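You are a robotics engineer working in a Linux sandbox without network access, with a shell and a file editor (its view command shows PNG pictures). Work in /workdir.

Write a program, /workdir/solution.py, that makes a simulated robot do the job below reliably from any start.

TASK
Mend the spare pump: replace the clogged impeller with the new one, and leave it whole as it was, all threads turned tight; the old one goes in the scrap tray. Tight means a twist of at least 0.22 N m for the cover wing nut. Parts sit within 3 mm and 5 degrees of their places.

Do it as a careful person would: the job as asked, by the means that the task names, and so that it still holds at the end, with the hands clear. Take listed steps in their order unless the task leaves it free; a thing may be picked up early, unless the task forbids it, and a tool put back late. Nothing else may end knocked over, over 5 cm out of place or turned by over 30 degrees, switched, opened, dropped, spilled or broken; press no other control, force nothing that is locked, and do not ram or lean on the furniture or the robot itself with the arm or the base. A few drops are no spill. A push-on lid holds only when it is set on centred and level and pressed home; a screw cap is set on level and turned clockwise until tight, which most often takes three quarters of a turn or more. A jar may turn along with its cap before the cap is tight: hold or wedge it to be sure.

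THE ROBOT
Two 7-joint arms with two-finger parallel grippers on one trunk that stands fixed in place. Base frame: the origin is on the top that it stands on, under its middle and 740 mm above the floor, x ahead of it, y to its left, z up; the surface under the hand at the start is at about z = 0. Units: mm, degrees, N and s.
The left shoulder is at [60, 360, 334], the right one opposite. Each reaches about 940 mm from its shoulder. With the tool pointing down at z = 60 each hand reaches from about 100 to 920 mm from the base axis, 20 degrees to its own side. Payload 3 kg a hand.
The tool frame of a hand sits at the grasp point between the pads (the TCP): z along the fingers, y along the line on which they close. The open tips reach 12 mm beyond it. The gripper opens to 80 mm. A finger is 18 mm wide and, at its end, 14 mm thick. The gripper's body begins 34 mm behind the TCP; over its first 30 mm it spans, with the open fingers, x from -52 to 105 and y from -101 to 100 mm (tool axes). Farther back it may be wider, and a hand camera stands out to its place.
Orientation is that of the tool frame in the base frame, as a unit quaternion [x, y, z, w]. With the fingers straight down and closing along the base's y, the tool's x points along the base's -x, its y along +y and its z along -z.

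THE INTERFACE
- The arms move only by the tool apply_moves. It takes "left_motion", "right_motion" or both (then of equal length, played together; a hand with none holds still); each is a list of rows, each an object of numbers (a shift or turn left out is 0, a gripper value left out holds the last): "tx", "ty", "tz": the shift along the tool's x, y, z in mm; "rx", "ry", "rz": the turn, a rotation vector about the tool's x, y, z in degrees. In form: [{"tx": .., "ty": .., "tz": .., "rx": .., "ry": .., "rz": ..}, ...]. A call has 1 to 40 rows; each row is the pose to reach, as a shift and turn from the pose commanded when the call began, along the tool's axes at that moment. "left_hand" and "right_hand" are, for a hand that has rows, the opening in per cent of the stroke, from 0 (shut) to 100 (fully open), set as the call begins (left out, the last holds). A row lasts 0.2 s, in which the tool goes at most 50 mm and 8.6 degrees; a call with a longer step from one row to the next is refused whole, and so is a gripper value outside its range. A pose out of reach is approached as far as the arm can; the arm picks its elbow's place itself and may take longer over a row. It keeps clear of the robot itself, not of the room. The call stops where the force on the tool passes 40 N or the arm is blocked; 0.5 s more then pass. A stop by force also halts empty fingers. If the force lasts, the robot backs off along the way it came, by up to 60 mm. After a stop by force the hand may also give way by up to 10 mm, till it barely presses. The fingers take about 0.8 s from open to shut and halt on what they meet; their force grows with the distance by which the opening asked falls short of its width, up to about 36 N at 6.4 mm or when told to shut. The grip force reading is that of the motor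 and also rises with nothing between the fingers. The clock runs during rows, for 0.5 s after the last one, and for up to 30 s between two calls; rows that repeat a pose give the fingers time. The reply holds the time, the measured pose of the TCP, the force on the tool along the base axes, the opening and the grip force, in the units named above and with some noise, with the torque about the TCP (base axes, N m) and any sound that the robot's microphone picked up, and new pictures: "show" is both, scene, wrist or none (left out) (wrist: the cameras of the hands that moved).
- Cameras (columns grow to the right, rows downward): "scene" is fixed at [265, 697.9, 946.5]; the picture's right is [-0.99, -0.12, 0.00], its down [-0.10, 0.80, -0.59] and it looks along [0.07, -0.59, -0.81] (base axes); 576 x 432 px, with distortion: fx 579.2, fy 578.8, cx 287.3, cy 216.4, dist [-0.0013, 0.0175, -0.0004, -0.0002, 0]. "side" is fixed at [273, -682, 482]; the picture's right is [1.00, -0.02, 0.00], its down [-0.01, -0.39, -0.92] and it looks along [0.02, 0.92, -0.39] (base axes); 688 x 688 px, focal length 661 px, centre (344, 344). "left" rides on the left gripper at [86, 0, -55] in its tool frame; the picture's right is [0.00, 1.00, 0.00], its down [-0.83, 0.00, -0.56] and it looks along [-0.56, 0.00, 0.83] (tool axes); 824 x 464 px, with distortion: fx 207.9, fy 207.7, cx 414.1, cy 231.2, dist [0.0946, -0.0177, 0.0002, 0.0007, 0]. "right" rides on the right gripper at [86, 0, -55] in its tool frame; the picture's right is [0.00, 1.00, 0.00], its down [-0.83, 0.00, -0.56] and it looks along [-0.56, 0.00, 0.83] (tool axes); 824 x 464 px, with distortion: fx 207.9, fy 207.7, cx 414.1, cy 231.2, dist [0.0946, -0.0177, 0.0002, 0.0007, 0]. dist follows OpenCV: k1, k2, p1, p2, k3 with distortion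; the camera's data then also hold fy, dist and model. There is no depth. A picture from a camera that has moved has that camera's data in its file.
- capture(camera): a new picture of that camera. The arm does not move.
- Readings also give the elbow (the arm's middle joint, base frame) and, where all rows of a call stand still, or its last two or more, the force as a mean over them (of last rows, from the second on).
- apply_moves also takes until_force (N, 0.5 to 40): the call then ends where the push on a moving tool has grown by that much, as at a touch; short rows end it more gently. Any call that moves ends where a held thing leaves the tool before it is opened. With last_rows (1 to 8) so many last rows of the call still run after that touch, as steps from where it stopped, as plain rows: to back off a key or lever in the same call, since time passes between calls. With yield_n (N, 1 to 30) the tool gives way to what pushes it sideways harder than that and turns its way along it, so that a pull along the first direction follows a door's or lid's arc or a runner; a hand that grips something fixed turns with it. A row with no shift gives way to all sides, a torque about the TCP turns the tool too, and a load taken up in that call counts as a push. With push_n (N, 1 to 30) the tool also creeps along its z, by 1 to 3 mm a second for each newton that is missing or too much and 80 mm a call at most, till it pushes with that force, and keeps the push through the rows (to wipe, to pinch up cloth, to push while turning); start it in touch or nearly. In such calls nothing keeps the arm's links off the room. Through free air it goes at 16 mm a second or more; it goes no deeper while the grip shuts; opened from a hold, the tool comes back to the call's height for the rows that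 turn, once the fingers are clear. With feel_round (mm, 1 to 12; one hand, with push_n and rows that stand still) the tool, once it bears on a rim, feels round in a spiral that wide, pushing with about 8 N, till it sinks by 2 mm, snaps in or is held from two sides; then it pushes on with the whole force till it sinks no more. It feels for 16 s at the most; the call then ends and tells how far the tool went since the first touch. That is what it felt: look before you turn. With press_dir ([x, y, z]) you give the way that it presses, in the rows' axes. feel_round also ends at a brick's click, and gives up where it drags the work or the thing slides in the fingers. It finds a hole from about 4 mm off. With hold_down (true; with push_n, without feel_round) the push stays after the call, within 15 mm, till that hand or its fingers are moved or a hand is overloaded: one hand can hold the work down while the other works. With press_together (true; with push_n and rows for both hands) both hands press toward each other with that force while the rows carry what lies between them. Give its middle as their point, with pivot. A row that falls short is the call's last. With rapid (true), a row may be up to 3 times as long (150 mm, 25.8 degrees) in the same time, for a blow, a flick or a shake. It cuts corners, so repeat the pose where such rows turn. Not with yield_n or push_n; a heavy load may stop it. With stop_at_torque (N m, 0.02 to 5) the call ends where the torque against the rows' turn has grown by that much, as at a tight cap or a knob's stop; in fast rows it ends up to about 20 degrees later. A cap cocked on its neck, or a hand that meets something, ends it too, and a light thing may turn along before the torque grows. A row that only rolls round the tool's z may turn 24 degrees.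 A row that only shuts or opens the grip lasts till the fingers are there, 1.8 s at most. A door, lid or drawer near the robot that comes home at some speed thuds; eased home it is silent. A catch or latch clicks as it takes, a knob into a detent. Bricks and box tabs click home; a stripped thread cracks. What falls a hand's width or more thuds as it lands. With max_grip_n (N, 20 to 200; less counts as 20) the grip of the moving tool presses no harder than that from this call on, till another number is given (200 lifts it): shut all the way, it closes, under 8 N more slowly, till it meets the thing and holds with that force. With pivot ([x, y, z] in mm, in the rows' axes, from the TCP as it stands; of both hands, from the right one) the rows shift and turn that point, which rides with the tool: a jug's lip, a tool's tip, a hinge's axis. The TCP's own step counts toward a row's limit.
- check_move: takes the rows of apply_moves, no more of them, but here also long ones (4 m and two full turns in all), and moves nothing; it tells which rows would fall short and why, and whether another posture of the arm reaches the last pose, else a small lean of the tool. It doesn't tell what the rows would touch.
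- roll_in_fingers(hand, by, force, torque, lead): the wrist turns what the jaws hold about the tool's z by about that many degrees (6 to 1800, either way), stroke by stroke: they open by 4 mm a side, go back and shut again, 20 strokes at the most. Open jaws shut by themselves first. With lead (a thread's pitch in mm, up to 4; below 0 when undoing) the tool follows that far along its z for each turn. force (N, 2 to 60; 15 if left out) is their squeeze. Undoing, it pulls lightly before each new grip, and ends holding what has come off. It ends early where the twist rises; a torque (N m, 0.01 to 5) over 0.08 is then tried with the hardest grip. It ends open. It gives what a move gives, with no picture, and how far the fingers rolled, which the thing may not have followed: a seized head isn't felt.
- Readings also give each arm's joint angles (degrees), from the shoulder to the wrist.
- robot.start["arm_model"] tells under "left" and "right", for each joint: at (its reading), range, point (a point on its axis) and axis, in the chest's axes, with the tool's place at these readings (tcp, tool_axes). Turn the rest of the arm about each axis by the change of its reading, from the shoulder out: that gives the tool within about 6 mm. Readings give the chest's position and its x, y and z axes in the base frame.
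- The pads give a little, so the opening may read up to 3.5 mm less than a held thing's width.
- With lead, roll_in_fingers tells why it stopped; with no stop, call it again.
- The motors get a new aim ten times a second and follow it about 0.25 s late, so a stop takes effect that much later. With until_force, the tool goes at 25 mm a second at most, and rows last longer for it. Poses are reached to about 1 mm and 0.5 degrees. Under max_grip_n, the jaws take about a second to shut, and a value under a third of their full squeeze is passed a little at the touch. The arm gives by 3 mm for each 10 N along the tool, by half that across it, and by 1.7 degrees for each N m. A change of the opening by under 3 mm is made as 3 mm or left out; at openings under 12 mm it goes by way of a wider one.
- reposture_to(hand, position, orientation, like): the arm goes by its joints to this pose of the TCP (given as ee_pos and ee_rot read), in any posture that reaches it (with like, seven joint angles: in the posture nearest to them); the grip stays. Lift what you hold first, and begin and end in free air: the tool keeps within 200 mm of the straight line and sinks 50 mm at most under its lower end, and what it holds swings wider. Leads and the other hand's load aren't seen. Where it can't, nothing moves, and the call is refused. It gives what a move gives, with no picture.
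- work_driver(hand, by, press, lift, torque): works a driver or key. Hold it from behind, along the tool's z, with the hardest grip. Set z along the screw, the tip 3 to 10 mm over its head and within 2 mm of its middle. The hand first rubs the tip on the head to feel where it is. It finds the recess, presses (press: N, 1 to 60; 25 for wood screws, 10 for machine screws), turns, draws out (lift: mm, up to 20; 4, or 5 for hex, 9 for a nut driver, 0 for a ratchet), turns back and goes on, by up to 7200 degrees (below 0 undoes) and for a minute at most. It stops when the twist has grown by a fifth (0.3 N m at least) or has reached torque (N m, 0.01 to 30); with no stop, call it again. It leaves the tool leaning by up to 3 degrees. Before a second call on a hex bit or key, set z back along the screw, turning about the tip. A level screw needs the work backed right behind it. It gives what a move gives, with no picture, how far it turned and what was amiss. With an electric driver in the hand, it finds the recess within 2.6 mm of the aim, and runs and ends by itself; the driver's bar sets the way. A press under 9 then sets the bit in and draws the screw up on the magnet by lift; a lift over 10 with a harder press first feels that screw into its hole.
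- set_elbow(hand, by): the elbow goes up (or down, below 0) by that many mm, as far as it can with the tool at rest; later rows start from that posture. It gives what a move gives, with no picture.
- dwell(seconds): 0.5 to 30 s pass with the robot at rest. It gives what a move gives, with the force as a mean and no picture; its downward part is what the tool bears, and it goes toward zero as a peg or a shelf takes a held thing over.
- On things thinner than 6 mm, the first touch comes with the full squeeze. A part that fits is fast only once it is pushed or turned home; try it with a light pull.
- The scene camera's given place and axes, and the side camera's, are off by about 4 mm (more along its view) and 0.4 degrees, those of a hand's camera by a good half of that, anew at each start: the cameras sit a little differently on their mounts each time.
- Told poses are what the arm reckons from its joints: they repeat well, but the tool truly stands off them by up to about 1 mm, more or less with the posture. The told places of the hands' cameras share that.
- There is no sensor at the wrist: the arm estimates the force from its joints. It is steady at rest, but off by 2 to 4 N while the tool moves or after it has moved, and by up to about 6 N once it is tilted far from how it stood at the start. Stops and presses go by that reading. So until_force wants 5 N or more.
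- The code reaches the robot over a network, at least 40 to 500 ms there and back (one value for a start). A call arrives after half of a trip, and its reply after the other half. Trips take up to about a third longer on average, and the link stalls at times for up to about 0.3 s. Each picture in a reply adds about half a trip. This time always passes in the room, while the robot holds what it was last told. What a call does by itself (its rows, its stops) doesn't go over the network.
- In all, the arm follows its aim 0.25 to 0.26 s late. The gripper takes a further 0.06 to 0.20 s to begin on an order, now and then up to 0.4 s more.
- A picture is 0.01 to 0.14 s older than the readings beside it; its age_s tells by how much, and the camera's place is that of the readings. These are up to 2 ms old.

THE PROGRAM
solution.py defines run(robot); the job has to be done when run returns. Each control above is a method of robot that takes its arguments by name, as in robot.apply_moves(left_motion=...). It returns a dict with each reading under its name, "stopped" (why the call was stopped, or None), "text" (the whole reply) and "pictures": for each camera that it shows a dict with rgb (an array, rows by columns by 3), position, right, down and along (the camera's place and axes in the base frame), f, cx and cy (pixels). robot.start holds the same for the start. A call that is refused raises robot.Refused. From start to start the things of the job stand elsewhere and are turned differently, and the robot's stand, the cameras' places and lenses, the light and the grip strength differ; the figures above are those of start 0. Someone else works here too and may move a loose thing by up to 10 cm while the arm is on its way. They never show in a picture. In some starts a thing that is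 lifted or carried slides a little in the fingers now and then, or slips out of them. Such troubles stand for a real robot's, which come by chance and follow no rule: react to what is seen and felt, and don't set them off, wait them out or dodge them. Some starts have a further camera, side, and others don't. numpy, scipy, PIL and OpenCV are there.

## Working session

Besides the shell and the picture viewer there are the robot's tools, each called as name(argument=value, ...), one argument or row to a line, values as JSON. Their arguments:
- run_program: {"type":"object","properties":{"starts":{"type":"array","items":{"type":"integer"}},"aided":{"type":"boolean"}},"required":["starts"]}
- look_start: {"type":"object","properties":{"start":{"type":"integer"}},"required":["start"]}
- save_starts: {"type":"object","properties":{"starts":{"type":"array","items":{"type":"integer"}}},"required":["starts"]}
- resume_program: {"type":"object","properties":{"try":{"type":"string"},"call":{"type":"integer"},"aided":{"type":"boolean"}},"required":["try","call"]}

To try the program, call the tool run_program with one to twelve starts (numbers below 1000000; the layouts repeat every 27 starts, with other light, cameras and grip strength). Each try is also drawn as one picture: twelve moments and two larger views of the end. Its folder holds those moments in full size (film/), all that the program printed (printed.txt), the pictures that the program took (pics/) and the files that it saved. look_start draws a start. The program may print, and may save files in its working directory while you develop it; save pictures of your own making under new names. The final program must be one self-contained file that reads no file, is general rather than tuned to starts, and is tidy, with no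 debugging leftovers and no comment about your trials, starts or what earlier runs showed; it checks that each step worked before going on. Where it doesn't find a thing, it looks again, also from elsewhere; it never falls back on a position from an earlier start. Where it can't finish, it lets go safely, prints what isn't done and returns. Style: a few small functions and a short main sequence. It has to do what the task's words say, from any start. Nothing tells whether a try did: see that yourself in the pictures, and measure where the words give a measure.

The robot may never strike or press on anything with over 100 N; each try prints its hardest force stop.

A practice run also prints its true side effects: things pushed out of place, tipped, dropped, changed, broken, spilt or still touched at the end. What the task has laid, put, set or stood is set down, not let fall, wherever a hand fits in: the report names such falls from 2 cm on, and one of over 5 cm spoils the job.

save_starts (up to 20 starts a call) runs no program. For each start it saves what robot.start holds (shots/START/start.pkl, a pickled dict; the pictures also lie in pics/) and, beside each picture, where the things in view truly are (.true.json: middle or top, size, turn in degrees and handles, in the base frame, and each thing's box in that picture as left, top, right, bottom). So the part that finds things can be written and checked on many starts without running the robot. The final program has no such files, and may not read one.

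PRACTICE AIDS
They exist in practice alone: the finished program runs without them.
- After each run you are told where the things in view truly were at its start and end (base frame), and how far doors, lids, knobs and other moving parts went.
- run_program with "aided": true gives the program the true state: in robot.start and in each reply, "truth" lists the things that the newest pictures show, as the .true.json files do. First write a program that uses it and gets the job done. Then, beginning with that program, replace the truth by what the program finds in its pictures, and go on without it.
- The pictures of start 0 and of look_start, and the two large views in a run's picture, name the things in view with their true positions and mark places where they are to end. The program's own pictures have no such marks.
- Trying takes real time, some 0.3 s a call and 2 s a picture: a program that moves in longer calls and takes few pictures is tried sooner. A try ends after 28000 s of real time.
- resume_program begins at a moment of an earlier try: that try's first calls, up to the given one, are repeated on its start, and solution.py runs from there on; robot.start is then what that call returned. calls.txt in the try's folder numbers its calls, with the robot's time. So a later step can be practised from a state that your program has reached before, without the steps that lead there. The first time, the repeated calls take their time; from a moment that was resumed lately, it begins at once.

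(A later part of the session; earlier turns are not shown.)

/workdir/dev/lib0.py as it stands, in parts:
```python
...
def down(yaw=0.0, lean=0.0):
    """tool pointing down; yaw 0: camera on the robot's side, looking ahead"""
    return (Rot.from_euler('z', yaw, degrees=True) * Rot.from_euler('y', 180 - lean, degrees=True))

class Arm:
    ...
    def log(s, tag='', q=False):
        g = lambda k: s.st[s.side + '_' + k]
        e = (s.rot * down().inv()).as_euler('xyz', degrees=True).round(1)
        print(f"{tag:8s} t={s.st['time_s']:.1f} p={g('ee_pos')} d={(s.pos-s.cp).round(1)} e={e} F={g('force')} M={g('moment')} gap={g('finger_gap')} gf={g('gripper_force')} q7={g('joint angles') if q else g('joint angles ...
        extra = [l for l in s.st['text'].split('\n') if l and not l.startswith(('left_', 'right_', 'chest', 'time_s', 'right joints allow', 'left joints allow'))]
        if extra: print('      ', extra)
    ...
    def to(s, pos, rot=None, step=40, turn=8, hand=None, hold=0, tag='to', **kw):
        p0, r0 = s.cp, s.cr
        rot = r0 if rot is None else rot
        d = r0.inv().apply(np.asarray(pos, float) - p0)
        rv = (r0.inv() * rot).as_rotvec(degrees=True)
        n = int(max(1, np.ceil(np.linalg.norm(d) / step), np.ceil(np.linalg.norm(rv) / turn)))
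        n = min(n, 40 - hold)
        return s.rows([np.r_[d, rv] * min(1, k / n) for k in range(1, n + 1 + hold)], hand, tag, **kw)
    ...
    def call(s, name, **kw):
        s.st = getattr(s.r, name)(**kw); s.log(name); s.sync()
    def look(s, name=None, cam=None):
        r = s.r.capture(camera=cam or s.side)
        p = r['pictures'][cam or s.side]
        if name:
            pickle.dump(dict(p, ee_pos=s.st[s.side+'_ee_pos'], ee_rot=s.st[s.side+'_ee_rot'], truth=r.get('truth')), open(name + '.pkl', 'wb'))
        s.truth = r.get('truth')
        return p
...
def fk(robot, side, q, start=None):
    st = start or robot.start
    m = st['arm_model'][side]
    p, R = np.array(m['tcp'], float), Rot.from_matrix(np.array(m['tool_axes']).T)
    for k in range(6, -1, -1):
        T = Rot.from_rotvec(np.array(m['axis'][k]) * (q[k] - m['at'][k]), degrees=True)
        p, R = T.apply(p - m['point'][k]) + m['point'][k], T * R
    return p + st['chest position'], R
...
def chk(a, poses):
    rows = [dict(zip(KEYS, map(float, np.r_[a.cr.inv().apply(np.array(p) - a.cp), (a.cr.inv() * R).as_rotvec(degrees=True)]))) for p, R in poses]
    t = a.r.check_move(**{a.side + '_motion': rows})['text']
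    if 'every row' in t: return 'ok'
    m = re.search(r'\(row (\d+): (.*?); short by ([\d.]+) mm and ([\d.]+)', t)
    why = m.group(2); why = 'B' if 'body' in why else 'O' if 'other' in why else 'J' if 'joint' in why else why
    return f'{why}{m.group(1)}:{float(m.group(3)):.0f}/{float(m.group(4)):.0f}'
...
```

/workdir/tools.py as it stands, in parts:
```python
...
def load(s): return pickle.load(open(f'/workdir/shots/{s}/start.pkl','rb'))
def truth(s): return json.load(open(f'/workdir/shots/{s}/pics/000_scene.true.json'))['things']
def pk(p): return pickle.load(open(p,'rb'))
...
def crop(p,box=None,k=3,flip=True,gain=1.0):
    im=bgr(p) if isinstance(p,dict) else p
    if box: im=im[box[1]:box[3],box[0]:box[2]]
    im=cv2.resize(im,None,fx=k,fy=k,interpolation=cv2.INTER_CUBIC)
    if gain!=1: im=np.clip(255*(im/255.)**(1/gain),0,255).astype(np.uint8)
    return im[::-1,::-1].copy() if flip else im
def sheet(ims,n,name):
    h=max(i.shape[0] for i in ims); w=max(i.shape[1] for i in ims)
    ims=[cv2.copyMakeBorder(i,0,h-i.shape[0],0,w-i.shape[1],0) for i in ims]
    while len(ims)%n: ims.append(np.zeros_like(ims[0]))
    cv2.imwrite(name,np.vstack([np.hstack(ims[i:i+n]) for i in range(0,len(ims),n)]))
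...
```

View /workdir/v/a.png

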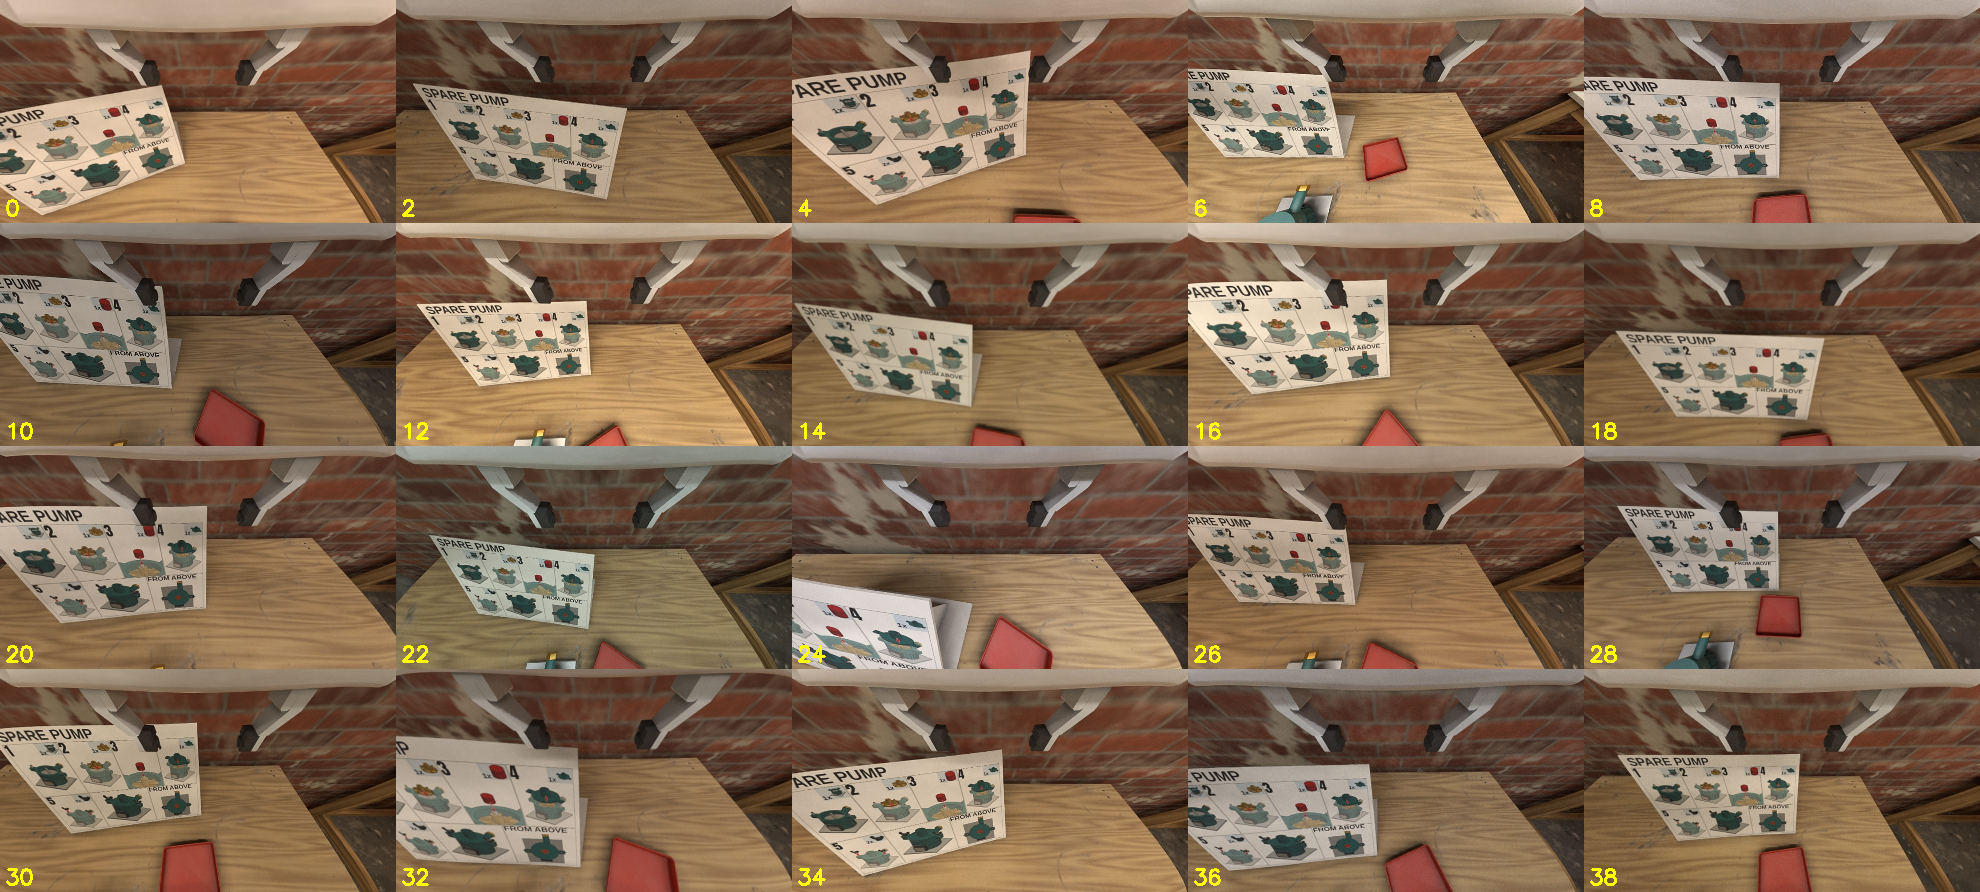

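```bash
cd /workdir && nproc && python3 -c "
from tools import *
for s in range(40):
    st=load(s); T=truth(s)
    if s==0: print(T)
" | cut -c1-1800; cat > dev/e13.py <<'EOF'
def run(robot):
    a = Arm(robot, 'right'); b = Arm(robot, 'left')
    a.to([330, -100, 400]); b.to([330, 330, 400])
    a.to([300, -200, 400]); a.look('s0', 'side')
    a.to([300, -200, 400], down(90), hand=26); a.look('s1', 'side')
    a.to([300, -150, 400], down(0))
    b.to([300, 150, 250], down(-90)); b.to([300, 100, 250], down(-90, 50)); b.look('s2')
    a.to([300, -150, 400], down(90)); b.look('s3')
    b.to([300, 100, 250], down(-90, 80)); b.look('s4')
    a.to([300, -150, 400], down(0)); b.look('s5')
EOF
cat dev/lib0.py dev/e13.py > solution.py
```

```text
2
[{'name': 'new impeller', 'centre': [138.0, -53.0, 15.0], 'size': [72.0, 69.0, 30.0], 'yaw': -27.0, 'tilt': 0, 'foot_top_z': [0.0, 30.0], 'box': [372, 190, 407, 220]}, {'name': 'pump cover', 'centre': [245.0, 150.0, 106.0], 'size': [164.0, 112.0, 51.0], 'yaw': -90.0, 'tilt': 0, 'foot_top_z': [80.0, 131.0], 'box': [301, 220, 366, 303]}, {'name': 'shaft cap', 'centre': [245.0, 150.0, 105.0], 'size': [21.0, 21.0, 16.0], 'yaw': -90.0, 'tilt': 0, 'foot_top_z': [97.0, 113.0], 'box': [329, 248, 340, 254]}, {'name': 'cover wing nut', 'centre': [245.0, 218.0, 105.0], 'size': [39.0, 17.0, 23.0], 'yaw': -90.0, 'tilt': 0, 'foot_top_z': [94.0, 116.0], 'box': [325, 277, 336, 299]}, {'name': 'cover wing nut', 'centre': [245.0, 82.0, 105.0], 'size': [39.0, 17.0, 23.0], 'yaw': -90.0, 'tilt': 0, 'foot_top_z': [94.0, 116.0], 'box': [331, 212, 342, 232]}, {'name': 'scrap', 'top': [307.0, -58.0, 4.0], 'size': [144.0, 114.0], 'yaw': -76.0}, {'name': 'pump leaflet', 'centre': [567.0, 267.0, 133.0], 'size': [420.0, 193.0, 265.0], 'yaw': -73.0, 'tilt': 0, 'foot_top_z':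 [0.0, 265.0], 'box': [74, 138, 209, 436]}]
```

run_program(
  starts=[0],
  aided=true,
)

```text
start 0: the program ran to its end; ended at 26 s after 16 calls; force stops 0; side effects: none; picture: runs/016_start0/film.png
truly, at the start (base frame, mm): new impeller middle [138.0, -53.0, 15.0], turned -27.0 degrees; pump cover middle [245.0, 150.0, 106.0], turned -90.0 degrees; shaft cap middle [245.0, 150.0, 105.0], turned -90.0 degrees; cover wing nut middle [245.0, 218.0, 105.0], turned -90.0 degrees; cover wing nut middle [245.0, 82.0, 105.0], turned -90.0 degrees; scrap top [307.0, -58.0, 4.0], turned -76.0 degrees; pump leaflet middle [567.0, 267.0, 133.0], turned -73.0 degrees
truly, at the end (base frame, mm): new impeller middle [138.0, -53.0, 15.0], turned -27.0 degrees; pump cover middle [245.0, 150.0, 106.0], turned -90.0 degrees; shaft cap middle [245.0, 150.0, 105.0], turned -90.0 degrees; cover wing nut middle [245.0, 218.0, 105.0], turned -90.0 degrees; cover wing nut middle [245.0, 82.0, 105.0], turned -90.0 degrees; scrap top [307.0, -58.0, 4.0], turned -76.0 degrees; spare pump body middle [258.0, 150.0, 53.0], turned -90.0 degrees; scrap tray middle [307.0, -58.0, 14.0], turned -76.0 degrees; pump leaflet middle [567.0, 267.0, 133.0], turned -73.0 degrees; penlight middle [190.0, -210.0, 11.0], turned 1.0 degrees; grease tub middle [30.0, -170.0, 35.0], turned -86.0 degrees
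to       t=2.2 p=[330.0, -99.8, 399.7] d=[ 0.   0.2 -0.3] e=[ 0.  -0.1  0. ] F=[-1.5, 0.5, 0.2] M=[-0.02, -0.26, -0.06] gap=80.0 gf=0.1 q7=39.3 
to       t=4.1 p=[329.7, 330.3, 399.3] d=[-0.3  0.3 -0.7] e=[ 0.2 -0.2 -0. ] F=[0.7, 1.2, 2.1] M=[-0.21, 0.14, 0.15] gap=80.0 gf=0.0 q7=-3.2 
to       t=5.3 p=[299.3, -200.4, 399.7] d=[-0.7 -0.4 -0.3] e=[ 0.2 -0.1 -0. ] F=[-0.1, 1.5, -0.7] M=[-0.17, -0.13, -0.05] gap=80.0 gf=0.1 q7=32.3 
to       t=8.6 p=[299.7, -200.1, 400.2] d=[-0.3 -0.1  0.2] e=[-0.1 -0.1 90.2] F=[-1.1, -1.4, -0.7] M=[0.15, -0.16, 0.0] gap=25.6 gf=0.1 q7=-41.9 
to       t=11.9 p=[300.4, -149.6, 399.9] d=[ 0.4  0.4 -0.1] e=[-0.   0.  -0.3] F=[-1.5, -1.3, -0.4] M=[0.22, -0.26, -0.03] gap=25.6 gf=0.1 q7=38.2 
to       t=15.0 p=[299.8, 150.3, 249.5] d=[-0.2  0.3 -0.5] e=[ -0.2   0.  -89.9] F=[-0.8, 0.6, 1.6] M=[-0.12, 0.06, 0.01] gap=80.0 gf=0.1 q7=-57.5 
to       t=17.2 p=[300.7, 100.7, 249.7] d=[ 0.7  0.7 -0.3] e=[  0.1 -50.1 -89.9] F=[0.0, 1.7, 1.8] M=[0.05, 0.12, 0.18] gap=80.0 gf=0.1 q7=-115.1 
to       t=20.6 p=[299.9, -149.5, 400.2] d=[-0.1  0.5  0.2] e=[ 0.2 -0.  90.3] F=[-1.2, 0.0, -0.3] M=[0.06, -0.25, -0.07] gap=25.6 gf=0.2 q7=-39.8 
to       t=22.3 p=[299.7, 99.4, 250.3] d=[-0.3 -0.6  0.3] e=[ -0.7 -80.  -89.3] F=[1.1, 0.8, 1.8] M=[0.43, -0.05, 0.02] gap=80.0 gf=0.1 q7=-153.9 
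to       t=25.6 p=[300.0, -149.5, 399.5] d=[ 0.   0.5 -0.5] e=[-0.   0.  -0.1] F=[-2.3, 0.0, 0.1] M=[0.02, -0.41, -0.04] gap=25.6 gf=0.0 q7=37.8
```

```bash
cd /workdir && python3 -c "
from tools import *
d='runs/016_start0/'
sheet([crop(pk(d+'s%d.pkl'%i),None,1,flip=i>1) for i in range(6)],2,'v/a.png')"
```

```text
(no output)
```

View /workdir/v/a.png

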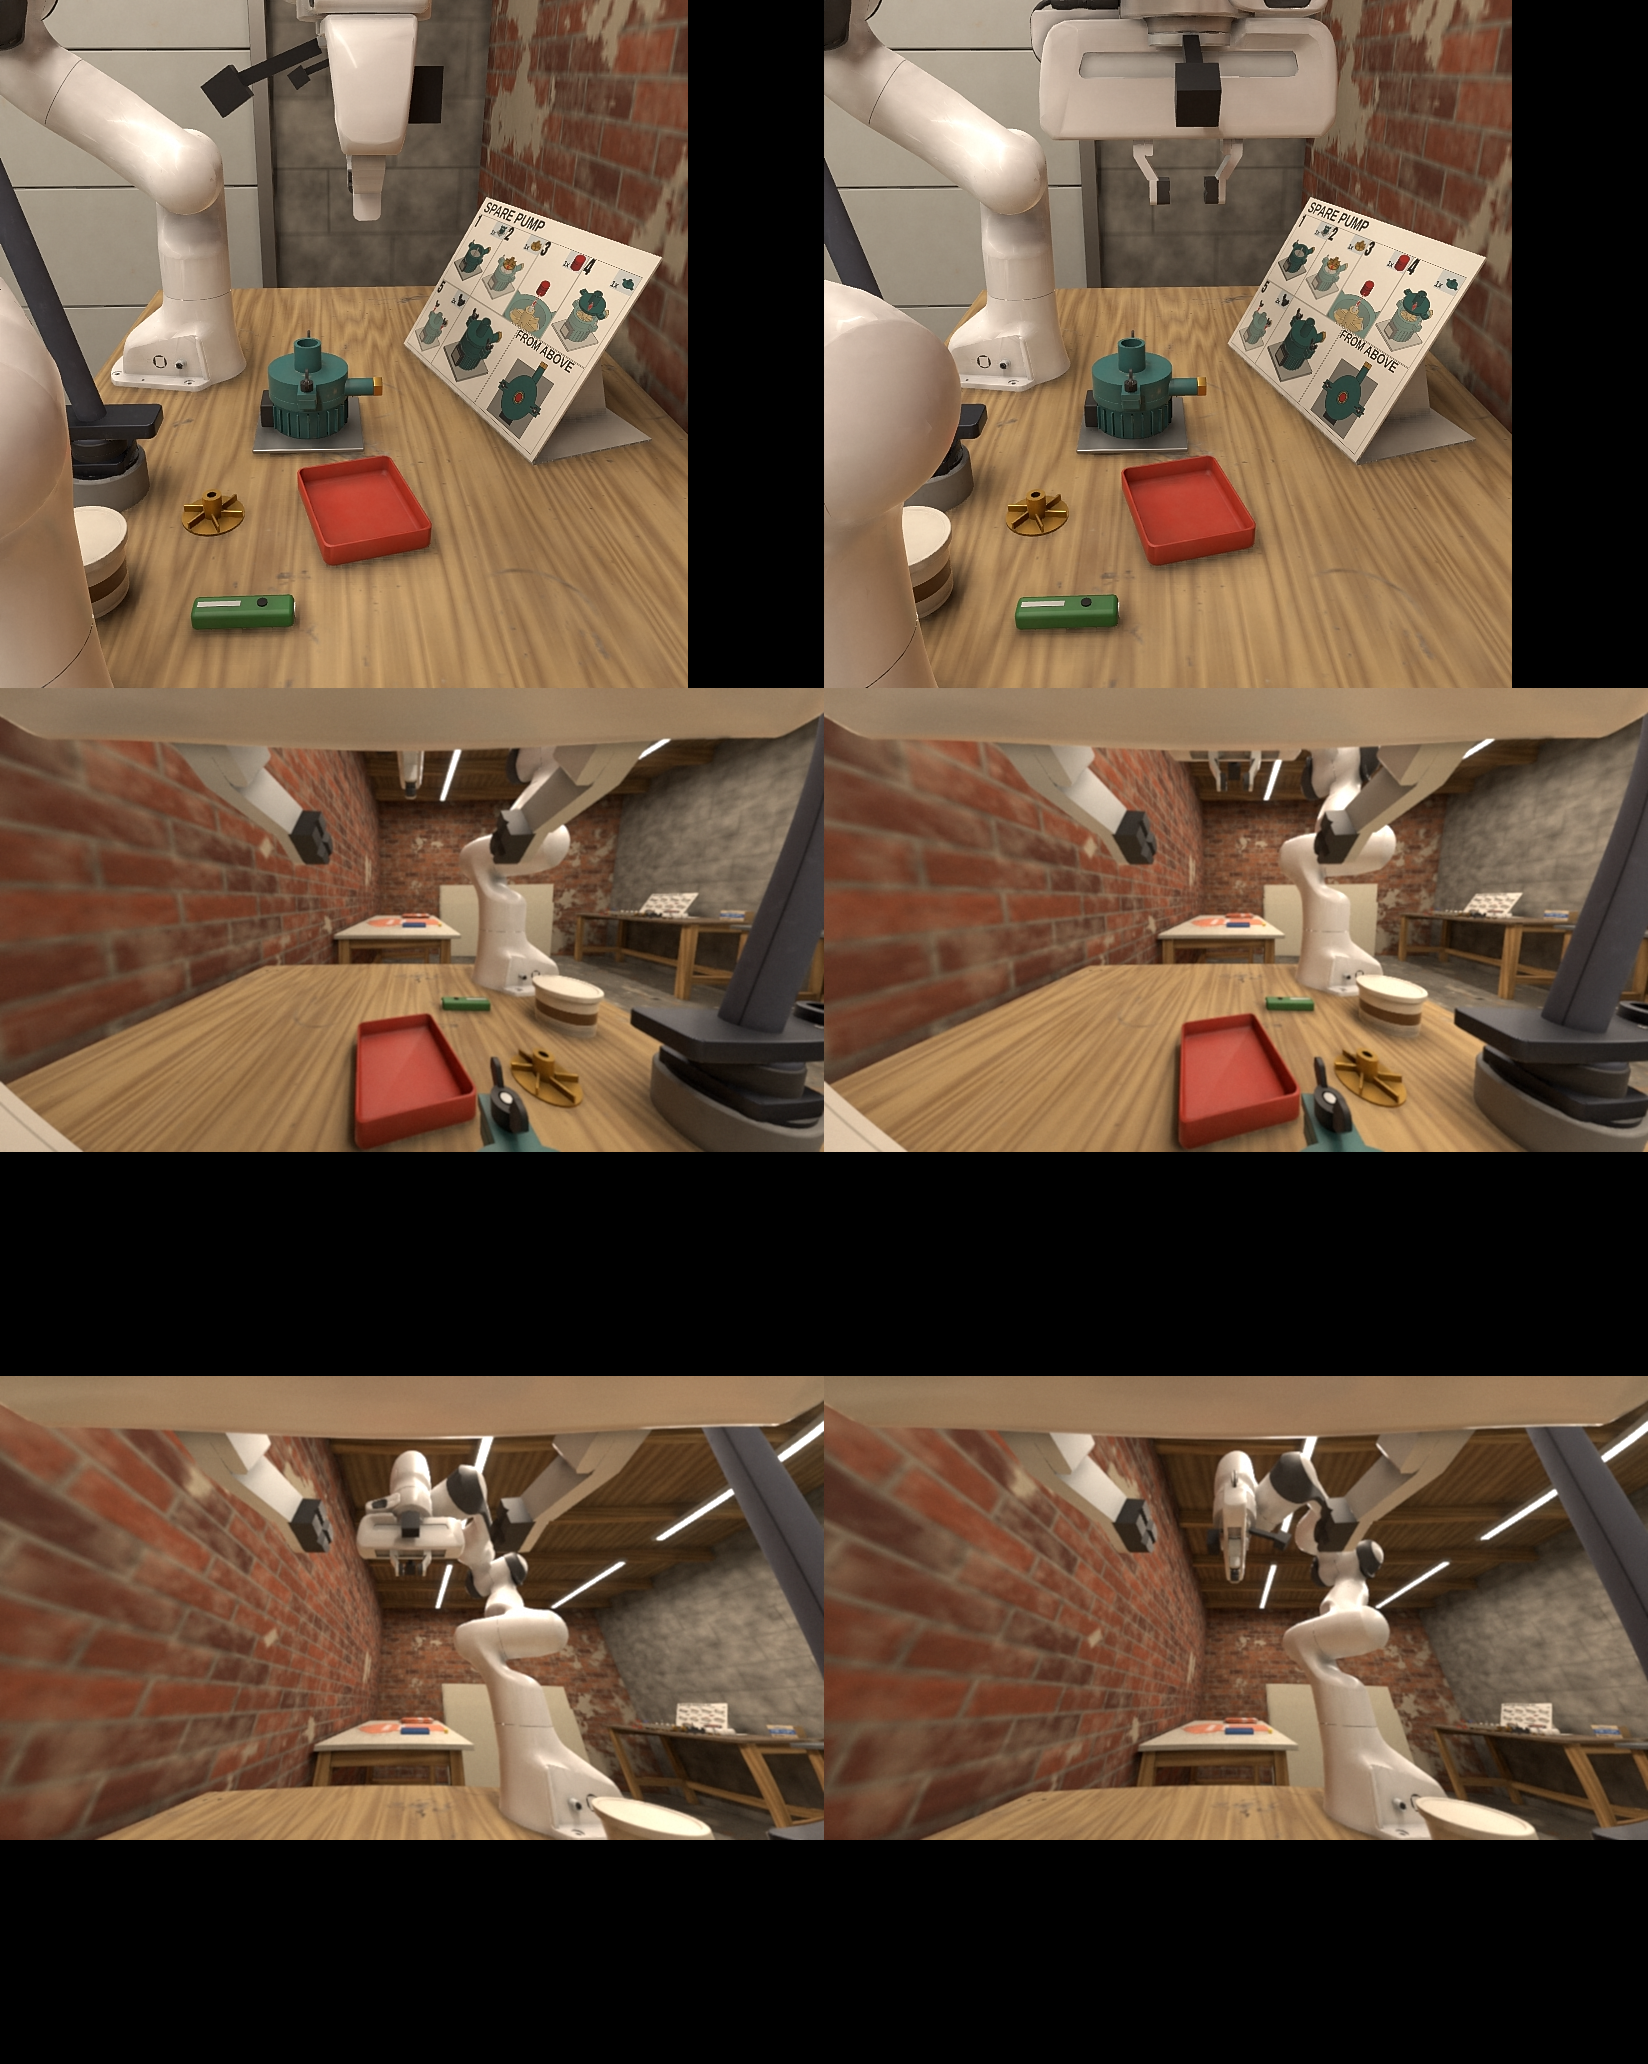

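```bash
cd /workdir && python3 - <<'EOF'
from tools import *
exec(open('dev/lib0.py').read())
st=load(0)
for q in ([-125,30,0,80,0,70,0],[-125,15,0,110,0,55,0],[-125,10,0,115,0,55,0],[-125,15,0,105,0,60,0]):
    p,R=fk(None,'left',q,st); print(q,p.round(),R.apply([0,0,1]).round(2), (R*down().inv()).as_euler('xyz',degrees=True).round())
    p,R=fk(None,'right',[-q[0]]+q[1:],st); print(q,p.round(),R.apply([0,0,1]).round(2))
import json
def alltruth(s):
    d={}
    for f in glob.glob(f'shots/{s}/pics/*.true.json'):
        for t in json.load(open(f))['things']: d[t['name']]=t
    return d
for s in range(27):
    d=alltruth(s); g=lambda n:(np.array(d[n]['centre'][:2]).astype(int).tolist(), d[n]['foot_top_z'][0]) if n in d else None
    print(s,g('pump cover'),g('new impeller'),g('scrap tray'),g('grease tub'),g('penlight'),g('pump leaflet'))
EOF
```

```text
[-125, 30, 0, 80, 0, 70, 0] [-345.  939.  306.] [-0.  0. -1.] [ -0.  -0. 125.]
[-125, 30, 0, 80, 0, 70, 0] [-345.  219.  306.] [-0.  0. -1.]
[-125, 15, 0, 110, 0, 55, 0] [-291.  861.  258.] [-0.  0. -1.] [ -0.  -0. 125.]
[-125, 15, 0, 110, 0, 55, 0] [-291.  141.  258.] [-0.  0. -1.]
[-125, 10, 0, 115, 0, 55, 0] [-276.  840.  271.] [-0.  0. -1.] [ -0.  -0. 125.]
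[-125, 10, 0, 115, 0, 55, 0] [-276.  120.  271.] [-0.  0. -1.]
[-125, 15, 0, 105, 0, 60, 0] [-298.  871.  290.] [-0.  0. -1.] [ -0.  -0. 125.]
[-125, 15, 0, 105, 0, 60, 0] [-298.  151.  290.] [-0.  0. -1.]
0 ([245, 150], 80.0) ([138, -53], 0.0) None None None ([567, 267], 0.0)
1 ([295, 200], 80.0) ([124, 36], 0.0) ([438, -15], 0.0) None None ([622, 198], 0.0)
2 ([195, 150], 80.0) ([139, -84], 0.0) ([260, -103], 0.0) None None ([522, 96], 0.0)
3 ([295, 150], 80.0) ([223, -61], 0.0) ([427, -68], 0.0) None None ([648, 115], 0.0)
4 ([245, 200], 80.0) ([218, 48], 0.0) ([345, -30], 0.0) None None ([577, 207], 0.0)
5 ([295, 200], 80.0) ([239, 53], 0.0) ([409, -72], 0.0) None None ([532, 278], 0.0)
6 ([295, 200], 80.0) ([248, 4], 0.0) ([472, -35], 0.0) None None ([579, 325], 0.0)
7 ([195, 200], 80.0) ([119, -11], 0.0) None None None ([557, 267], 0.0)
8 ([295, 200], 80.0) ([237, 45], 0.0) ([403, -17], 0.0) None None ([604, 201], 0.0)
9 ([245, 150], 80.0) ([114, -15], 0.0) None None None ([518, 257], 0.0)
10 ([245, 150], 80.0) ([149, -61], 0.0) ([355, -106], 0.0) None None ([557, 259], 0.0)
11 ([245, 150], 80.0) ([213, -11], 0.0) ([393, -92], 0.0) None None ([591, 73], 0.0)
12 ([245, 200], 80.0) ([86, 186], 0.0) None None None ([576, 268], 0.0)
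13 ([295, 200], 80.0) ([98, 98], 0.0) ([332, 1], 0.0) None None ([609, 200], 0.0)
14 ([195, 150], 80.0) ([144, -96], 0.0) ([278, -72], 0.0) None None ([521, 201], 0.0)
15 ([295, 200], 80.0) ([116, 108], 0.0) ([421, -31], 0.0) None None ([614, 195], 0.0)
16 ([295, 200], 80.0) ([99, -2], 0.0) ([410, -9], 0.0) None None ([667, 192], 0.0)
17 ([295, 150], 80.0) ([141, -20], 0.0) ([353, -82], 0.0) None None ([658, 193], 0.0)
18 ([245, 150], 80.0) ([85, 133], 0.0) ([347, -90], 0.0) None None ([544, 104], 0.0)
19 ([295, 200], 80.0) ([134, 89], 0.0) None None None ([538, 298], 0.0)
20 ([295, 200], 80.0) ([283, 391], 0.0) ([263, -27], 0.0) None None ([588, 293], 0.0)
21 ([245, 200], 80.0) ([101, 132], 0.0) ([322, -37], 0.0) None None ([598, 201], 0.0)
22 ([245, 150], 80.0) ([119, -12], 0.0) None None None ([521, 234], 0.0)
23 ([245, 150], 80.0) ([220, -8], 0.0) None None None ([605, 57], 0.0)
24 ([245, 150], 80.0) ([112, 3], 0.0) ([441, -77], 0.0) None None ([505, 270], 0.0)
25 ([295, -200], 80.0) ([239, -28], 0.0) ([484, -371], 0.0) None ([240, -560], 0.0) ([670, -173], 0.0)
26 ([295, 150], 80.0) ([154, 6], 0.0) ([328, -53], 0.0) None None ([619, 269], 0.0)
```

```bash
cd /workdir && cat > dev/e14.py <<'EOF'
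def run(robot):
    L, R = Arm(robot, 'left'), Arm(robot, 'right')
    for a, s in ((L, 1), (R, -1)):
        a.to([a.cp[0], a.cp[1], 400])
    first = (L, 1, R, -1) if L.cp[1] > -R.cp[1] else (R, -1, L, 1)
    for a, s in (first[2:], first[:2]):
        a.to([300, 230 * s, 400], down(-90 * s))
    L.look('sL'); T = {t['name']: t for t in L.truth}
    R.look('sR'); T.update({t['name']: t for t in R.truth})
    R.look('scene', 'scene')
    c = np.array(T['pump cover']['centre'])
    a, b, s = (R, L, 1) if c[1] > 0 else (L, R, -1)
    q = [-125, 15, 0, 105, 0, 60, 0]
    p, Rq = fk(robot, b.side, q)
    b.call('reposture_to', hand=b.side, position=p.tolist(), orientation=Rq.as_quat().tolist(), like=q); b.log('parked', True)
    a.to([c[0] + 60, c[1] - 100 * s, 400], down(20 * s)); a.look('s2')
    a.to([c[0], c[1], 300], down(90 * s)); a.look('s3')
    for k, y in enumerate((90, 170, 90, 10)):
        a.to([c[0], c[1], 175], down(y * s), hold=1)
        if k != 2: a.look('c%d' % k)
    a.to([c[0], c[1], 220], down(90 * s))
    def scan(p, yaws, z=220):
        out = []
        for y in yaws:
            mid = (y + 90 * s) / 2
            out.append(f'{y * s}:' + chk(a, [([p[0], p[1], z], down(mid)), ([p[0], p[1], z], down(y)), (p, down(y))]))
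        return ' '.join(out)
    i = T['new impeller']['centre']
    print('SCAN pump', c, 'imp', i, scan([i[0], i[1], 29], np.arange(-60, 270, 20) * s))
    print('SCAN far', scan([c[0], c[1] + 68 * s, 108], np.arange(0, 230, 15) * s))
    a.to([i[0] + 30, i[1], 260]); a.look('i0')
EOF
cat dev/lib0.py dev/e14.py > solution.py
```

```text
(no output)
```

run_program(
  starts=[7,12,13,14,16,18,20,21,22,24,25,32],
  aided=true,
)

```text
start 7: the program ran to its end; ended at 37 s after 55 calls; force stops 0; side effects: none; picture: runs/017_start7/film.png
truly, at the start (base frame, mm): new impeller middle [119.0, -11.0, 15.0], turned -34.0 degrees; pump cover middle [195.0, 200.0, 106.0], turned -90.0 degrees; cover wing nut middle [195.0, 268.0, 105.0], turned -90.0 degrees; cover wing nut middle [195.0, 132.0, 105.0], turned -90.0 degrees; scrap top [272.0, 9.0, 4.0], turned -96.0 degrees; pump leaflet middle [557.0, 267.0, 133.0], turned -79.0 degrees
truly, at the end (base frame, mm): new impeller middle [119.0, -11.0, 15.0], turned -34.0 degrees; pump cover middle [195.0, 200.0, 106.0], turned -90.0 degrees; shaft cap middle [195.0, 200.0, 105.0], turned -90.0 degrees; cover wing nut middle [195.0, 268.0, 105.0], turned -90.0 degrees; cover wing nut middle [195.0, 132.0, 105.0], turned -90.0 degrees; scrap top [272.0, 9.0, 4.0], turned -96.0 degrees; scrap tray middle [272.0, 9.0, 14.0], turned -96.0 degrees; penlight middle [140.0, -160.0, 11.0], turned 1.0 degrees; grease tub middle [-20.0, -120.0, 35.0], turned -86.0 degrees; spare pump body middle [208.0, 200.0, 53.0], turned -90.0 degrees
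to       t=0.8 p=[403.2, 542.2, 399.5] d=[-0.1  0.  -0.5] e=[-0.   0.1 -0.1] F=[0.2, -0.6, -0.2] M=[0.02, 0.1, 0.07] gap=80.0 gf=0.1 q7=-27.9 
to       t=1.5 p=[628.5, 10.3, 399.8] d=[-0.1 -0.1 -0.2] e=[0. 0. 0.] F=[-1.1, -2.0, -3.4] M=[0.2, -0.1, 0.04] gap=80.0 gf=0.0 q7=33.9 
to       t=5.2 p=[300.8, -229.3, 400.3] d=[0.8 0.7 0.3] e=[ 0.2  0.  90. ] F=[0.7, 0.4, -2.5] M=[0.01, 0.02, 0.06] gap=80.0 gf=0.2 q7=-57.5 
to       t=8.2 p=[299.7, 229.6, 400.2] d=[-0.3 -0.4  0.2] e=[ -0.    0.2 -90.2] F=[0.2, -1.2, -0.2] M=[0.08, 0.03, -0.01] gap=80.0 gf=0.1 q7=-71.9 
reposture_to t=13.9 p=[-297.1, 871.4, 290.6] d=[-597.1  641.4 -109.4] e=[ -0.2  -0.2 125.1] F=[-1.2, 0.4, 0.2] M=[-0.05, -0.25, 0.2] gap=80.0 gf=0.1 q7=0.2 
parked   t=13.9 p=[-297.1, 871.4, 290.6] d=[0. 0. 0.] e=[ -0.2  -0.2 125.1] F=[-1.2, 0.4, 0.2] M=[-0.05, -0.25, 0.2] gap=80.0 gf=0.1 q7=[-125.8, 14.9, 1.0, 105.1, -0.2, 59.7, 0.2] 
to       t=17.1 p=[255.1, 100.4, 399.3] d=[ 0.1  0.4 -0.7] e=[ 0.2 -0.  20.1] F=[0.9, -0.5, -1.1] M=[0.05, -0.13, 0.09] gap=80.0 gf=0.0 q7=39.5 
to       t=19.7 p=[194.1, 199.8, 299.5] d=[-0.9 -0.2 -0.5] e=[-0.2  0.1 89.8] F=[0.8, -0.6, -2.3] M=[0.21, 0.01, 0.06] gap=80.0 gf=0.1 q7=-7.9 
to       t=21.3 p=[194.7, 200.2, 175.0] d=[-0.3  0.2  0. ] e=[-0.2  0.2 90. ] F=[0.6, -1.0, 0.3] M=[0.22, 0.05, 0.1] gap=80.0 gf=0.0 q7=0.3 
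to       t=24.3 p=[194.8, 199.7, 174.7] d=[-0.2 -0.3 -0.3] e=[ -0.2  -0.  169.9] F=[0.4, 0.0, -1.3] M=[-0.01, 0.04, 0.11] gap=80.0 gf=0.0 q7=-73.1 
to       t=27.4 p=[194.7, 200.0, 174.3] d=[-0.3  0.  -0.7] e=[ 0.  -0.2 89.8] F=[-0.3, -0.3, -0.7] M=[-0.04, -0.1, 0.12] gap=80.0 gf=0.1 q7=-0.2 
to       t=30.4 p=[194.8, 199.7, 174.5] d=[-0.2 -0.3 -0.5] e=[ 0.2 -0.  10. ] F=[-0.5, -0.8, 0.2] M=[0.06, -0.09, 0.08] gap=80.0 gf=0.1 q7=74.8 
to       t=33.3 p=[194.7, 200.0, 220.4] d=[-0.3  0.   0.4] e=[ 0.1 -0.1 90.2] F=[-0.6, -1.0, -2.2] M=[0.13, -0.2, 0.0] gap=80.0 gf=0.0 q7=-4.5 
SCAN pump [195. 200. 106.] imp [119.0, -11.0, 15.0] -60:B3:79/0 -40:B3:59/0 -20:B3:21/0 0:B3:46/0 20:ok 40:ok 60:ok 80:B3:36/0 100:B3:36/0 120:ok 140:ok 160:ok 180:ok 200:ok 220:ok 240:B3:15/0 260:B3:36/0
SCAN far 0:O1:16/11 15:O1:12/7 30:O1:6/3 45:O1:4/1 60:O2:0/14 75:O3:87/0 90:B3:11/0 105:ok 120:ok 135:ok 150:ok 165:ok 180:ok 195:O2:0/16 210:O2:0/31 225:O2:0/46
to       t=36.7 p=[149.4, -11.5, 259.2] d=[ 0.4 -0.5 -0.8] e=[ 0.  -0.5 90. ] F=[0.1, 0.0, -1.7] M=[-0.1, 0.03, 0.18] gap=80.0 gf=0.0 q7=-31.7

start 12: the program ran to its end; ended at 54 s after 55 calls; force stops 0; side effects: none; picture: runs/017_start12/film.png
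truly, at the start (base frame, mm): new impeller middle [86.0, 186.0, 15.0], turned 5.0 degrees; pump cover middle [245.0, 200.0, 106.0], turned -90.0 degrees; shaft cap middle [245.0, 200.0, 105.0], turned -90.0 degrees; cover wing nut middle [245.0, 268.0, 105.0], turned -90.0 degrees; cover wing nut middle [245.0, 132.0, 105.0], turned -90.0 degrees; scrap top [263.0, 6.0, 4.0], turned -66.0 degrees; pump leaflet middle [576.0, 268.0, 133.0], turned -86.0 degrees
truly, at the end (base frame, mm): new impeller middle [86.0, 186.0, 15.0], turned 5.0 degrees; pump cover middle [245.0, 200.0, 106.0], turned -90.0 degrees; shaft cap middle [245.0, 200.0, 105.0], turned -90.0 degrees; cover wing nut middle [245.0, 268.0, 105.0], turned -90.0 degrees; cover wing nut middle [245.0, 132.0, 105.0], turned -90.0 degrees; scrap top [263.0, 6.0, 4.0], turned -66.0 degrees; spare pump body middle [258.0, 200.0, 53.0], turned -90.0 degrees; scrap tray middle [263.0, 6.0, 14.0], turned -66.0 degrees; grease tub middle [30.0, -120.0, 35.0], turned -86.0 degrees; penlight middle [190.0, -160.0, 11.0], turned 1.0 degrees
to       t=0.9 p=[392.7, 571.9, 400.1] d=[ 0.2 -0.1  0.1] e=[0.  0.  0.1] F=[0.9, -0.3, 0.7] M=[-0.11, 0.06, 0.11] gap=80.0 gf=0.1 q7=-31.6 
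to       t=2.0 p=[482.6, 44.9, 399.7] d=[ 0.   0.2 -0.3] e=[0. 0. 0.] F=[-0.2, 2.3, -0.4] M=[-0.49, -0.04, 0.07] gap=80.0 gf=0.0 q7=44.1 
to       t=5.3 p=[299.6, -230.6, 399.2] d=[-0.4 -0.6 -0.8] e=[-0.  -0.2 90.2] F=[-0.4, 2.6, 1.0] M=[-0.44, 0.16, 0.25] gap=80.0 gf=0.1 q7=-51.2 
to       t=8.7 p=[299.2, 229.4, 399.8] d=[-0.8 -0.6 -0.2] e=[  0.2   0.  -90.3] F=[1.6, -0.4, -0.2] M=[-0.02, 0.21, -0.09] gap=80.0 gf=0.1 q7=-72.9 
reposture_to t=15.6 p=[-297.8, 870.8, 290.3] d=[-597.8  640.8 -109.7] e=[  0.1   0.1 124.9] F=[1.6, 0.1, -0.1] M=[-0.17, 0.15, -0.07] gap=80.0 gf=0.1 q7=0.1 
parked   t=15.6 p=[-297.8, 870.8, 290.3] d=[0. 0. 0.] e=[  0.1   0.1 124.9] F=[1.6, 0.1, -0.1] M=[-0.17, 0.15, -0.07] gap=80.0 gf=0.1 q7=[-125.2, 15.1, 0.2, 104.9, -0.2, 60.0, 0.1] 
to       t=18.3 p=[304.7, 100.6, 399.9] d=[-0.3  0.6 -0.1] e=[-0.3  0.1 19.8] F=[-0.3, 0.2, 1.6] M=[-0.22, 0.02, 0.15] gap=80.0 gf=0.1 q7=40.1 
to       t=21.5 p=[244.7, 200.4, 299.7] d=[-0.3  0.4 -0.3] e=[ 0.1  0.1 90.1] F=[1.2, 1.1, 1.9] M=[-0.4, 0.13, 0.08] gap=80.0 gf=0.1 q7=-14.5 
to       t=23.9 p=[244.5, 199.5, 174.6] d=[-0.5 -0.5 -0.4] e=[ 0.   0.  89.8] F=[-0.9, 1.1, 1.1] M=[-0.27, 0.04, 0.22] gap=80.0 gf=0.0 q7=-10.2 
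to       t=27.8 p=[244.8, 200.0, 174.9] d=[-0.2  0.  -0.1] e=[  0.1   0.1 169.9] F=[0.3, 1.2, -0.1] M=[-0.47, 0.05, -0.07] gap=80.0 gf=0.0 q7=-84.9 
to       t=31.6 p=[244.8, 200.6, 174.8] d=[-0.2  0.6 -0.2] e=[ 0.2 -0.1 89.7] F=[-1.5, 1.0, 0.2] M=[-0.4, -0.09, 0.11] gap=80.0 gf=0.1 q7=-10.0 
to       t=34.9 p=[245.4, 199.9, 174.6] d=[ 0.4 -0.1 -0.4] e=[ 0.   0.2 10.1] F=[-2.0, 2.4, 2.3] M=[-0.49, -0.19, 0.21] gap=80.0 gf=0.1 q7=65.7 
to       t=38.6 p=[245.1, 199.8, 220.0] d=[ 0.1 -0.2  0. ] e=[ 0.   0.  90.2] F=[-1.8, 0.5, -0.2] M=[-0.25, 0.14, 0.06] gap=80.0 gf=0.0 q7=-12.2 
SCAN pump [245. 200. 106.] imp [86.0, 186.0, 15.0] -60:O1:47/23 -40:O1:46/18 -20:O1:43/15 0:O1:38/11 20:O1:28/6 40:O1:10/2 60:O2:0/7 80:ok 100:ok 120:ok 140:ok 160:B3:90/0 180:O2:0/11 200:O2:0/31 220:O2:0/51 240:O2:0/71 260:O1:5/3
SCAN far 0:ok 15:ok 30:ok 45:ok 60:ok 75:ok 90:ok 105:ok 120:ok 135:ok 150:ok 165:ok 180:ok 195:ok 210:ok 225:ok
to       t=52.9 p=[115.5, 186.4, 259.9] d=[-0.5  0.4 -0.1] e=[-0.2 -0.  89.9] F=[-0.1, 1.2, 1.1] M=[-0.37, 0.16, 0.09] gap=80.0 gf=0.0 q7=-2.8

start 13: the program ran to its end; ended at 44 s after 55 calls; force stops 0; side effects: none; picture: runs/017_start13/film.png
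truly, at the start (base frame, mm): new impeller middle [98.0, 98.0, 15.0], turned 10.0 degrees; pump cover middle [295.0, 200.0, 106.0], turned -90.0 degrees; shaft cap middle [295.0, 200.0, 105.0], turned -90.0 degrees; cover wing nut middle [295.0, 268.0, 105.0], turned -90.0 degrees; cover wing nut middle [295.0, 132.0, 105.0], turned -90.0 degrees; scrap top [332.0, 1.0, 4.0], turned -109.0 degrees; pump leaflet middle [609.0, 200.0, 133.0], turned -89.0 degrees; scrap tray middle [332.0, 1.0, 14.0], turned -109.0 degrees; spare pump body middle [308.0, 200.0, 53.0], turned -90.0 degrees
truly, at the end (base frame, mm): new impeller middle [98.0, 98.0, 15.0], turned 10.0 degrees; pump cover middle [295.0, 200.0, 106.0], turned -90.0 degrees; shaft cap middle [295.0, 200.0, 105.0], turned -90.0 degrees; cover wing nut middle [295.0, 268.0, 105.0], turned -90.0 degrees; cover wing nut middle [295.0, 132.0, 105.0], turned -90.0 degrees; scrap top [332.0, 1.0, 4.0], turned -109.0 degrees; spare pump body middle [308.0, 200.0, 53.0], turned -90.0 degrees; grease tub middle [80.0, -120.0, 35.0], turned -86.0 degrees; scrap tray middle [332.0, 1.0, 14.0], turned -109.0 degrees; penlight middle [240.0, -160.0, 11.0], turned 1.0 degrees
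to       t=0.9 p=[415.7, 519.4, 400.0] d=[ 0.1 -0.4  0. ] e=[0.  0.  0.1] F=[1.3, -0.7, -1.1] M=[0.11, 0.11, 0.04] gap=79.9 gf=0.0 q7=-24.2 
to       t=2.0 p=[554.5, 87.1, 399.9] d=[ 0.1  0.  -0.1] e=[0. 0. 0.] F=[1.0, -1.7, -0.3] M=[0.28, 0.05, 0.03] gap=79.9 gf=0.1 q7=42.9 
to       t=5.1 p=[299.5, -230.4, 399.3] d=[-0.5 -0.4 -0.7] e=[ 0.1 -0.2 90.2] F=[0.1, 0.2, -0.1] M=[0.18, -0.05, 0.05] gap=79.9 gf=0.0 q7=-53.8 
to       t=8.2 p=[299.1, 229.5, 399.6] d=[-0.9 -0.5 -0.4] e=[  0.2   0.3 -90.2] F=[0.1, -0.4, 0.1] M=[0.07, 0.01, 0.11] gap=79.9 gf=0.0 q7=-70.1 
reposture_to t=14.7 p=[-296.8, 870.8, 290.6] d=[-596.8  640.8 -109.4] e=[ -0.1   0.1 124.8] F=[-1.9, -1.2, 0.3] M=[0.05, -0.03, 0.15] gap=79.9 gf=0.1 q7=-0.1 
parked   t=14.7 p=[-296.8, 870.8, 290.6] d=[0. 0. 0.] e=[ -0.1   0.1 124.8] F=[-1.9, -1.2, 0.3] M=[0.05, -0.03, 0.15] gap=79.9 gf=0.1 q7=[-125.8, 15.0, 0.9, 104.9, -0.1, 60.2, -0.1] 
to       t=17.5 p=[354.9, 99.6, 399.4] d=[-0.1 -0.4 -0.6] e=[ 0.   0.  19.7] F=[0.4, -2.0, 0.0] M=[0.15, 0.01, -0.05] gap=79.9 gf=0.1 q7=36.7 
to       t=20.3 p=[294.3, 200.1, 300.3] d=[-0.7  0.1  0.3] e=[-0.2  0.  90. ] F=[1.6, -1.3, 1.5] M=[0.3, 0.2, 0.21] gap=79.9 gf=0.1 q7=-17.6 
to       t=22.3 p=[294.1, 199.9, 174.5] d=[-0.9 -0.1 -0.5] e=[-0.2 -0.  89.8] F=[-0.1, -2.3, 0.7] M=[0.31, 0.01, 0.12] gap=79.9 gf=0.1 q7=-13.5 
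to       t=25.7 p=[295.2, 200.2, 175.0] d=[0.2 0.2 0. ] e=[ -0.2  -0.2 170. ] F=[-0.4, -1.3, 0.0] M=[0.18, -0.16, 0.16] gap=79.9 gf=0.1 q7=-88.3 
to       t=29.1 p=[295.0, 200.2, 174.7] d=[ 0.   0.2 -0.3] e=[ 0.2  0.  90. ] F=[0.4, -0.9, -0.2] M=[0.24, -0.01, 0.12] gap=79.9 gf=0.1 q7=-13.8 
to       t=32.2 p=[294.9, 200.2, 175.0] d=[-0.1  0.2  0. ] e=[ 0.3 -0.   9.8] F=[-0.1, -1.3, 0.6] M=[0.12, -0.04, 0.19] gap=79.9 gf=0.1 q7=61.8 
to       t=35.5 p=[294.9, 199.9, 220.5] d=[-0.1 -0.1  0.5] e=[-0.2 -0.1 90.3] F=[0.1, -1.3, -0.3] M=[0.13, 0.11, 0.05] gap=79.9 gf=0.0 q7=-15.7 
SCAN pump [295. 200. 106.] imp [98.0, 98.0, 15.0] -60:B2:0/11 -40:B3:157/0 -20:B3:36/0 0:ok 20:ok 40:B3:7/0 60:ok 80:ok 100:ok 120:ok 140:ok 160:ok 180:ok 200:ok 220:ok 240:ok 260:ok
SCAN far 0:ok 15:ok 30:ok 45:ok 60:ok 75:ok 90:ok 105:ok 120:ok 135:ok 150:ok 165:ok 180:ok 195:ok 210:ok 225:ok
to       t=43.8 p=[127.5, 97.2, 259.8] d=[-0.5 -0.8 -0.2] e=[-0.3 -0.2 89.9] F=[1.3, -2.4, 0.0] M=[0.36, 0.2, 0.11] gap=79.9 gf=0.1 q7=-14.2

start 14: the program ran to its end; ended at 45 s after 55 calls; force stops 0; side effects: none; picture: runs/017_start14/film.png
truly, at the start (base frame, mm): new impeller middle [144.0, -96.0, 15.0], turned 146.0 degrees; pump cover middle [195.0, 150.0, 106.0], turned -90.0 degrees; shaft cap middle [195.0, 150.0, 105.0], turned -90.0 degrees; cover wing nut middle [195.0, 218.0, 105.0], turned -90.0 degrees; cover wing nut middle [195.0, 82.0, 105.0], turned -90.0 degrees; scrap top [278.0, -72.0, 4.0], turned -98.0 degrees; pump leaflet middle [521.0, 201.0, 133.0], turned -99.0 degrees; scrap tray middle [278.0, -72.0, 14.0], turned -98.0 degrees
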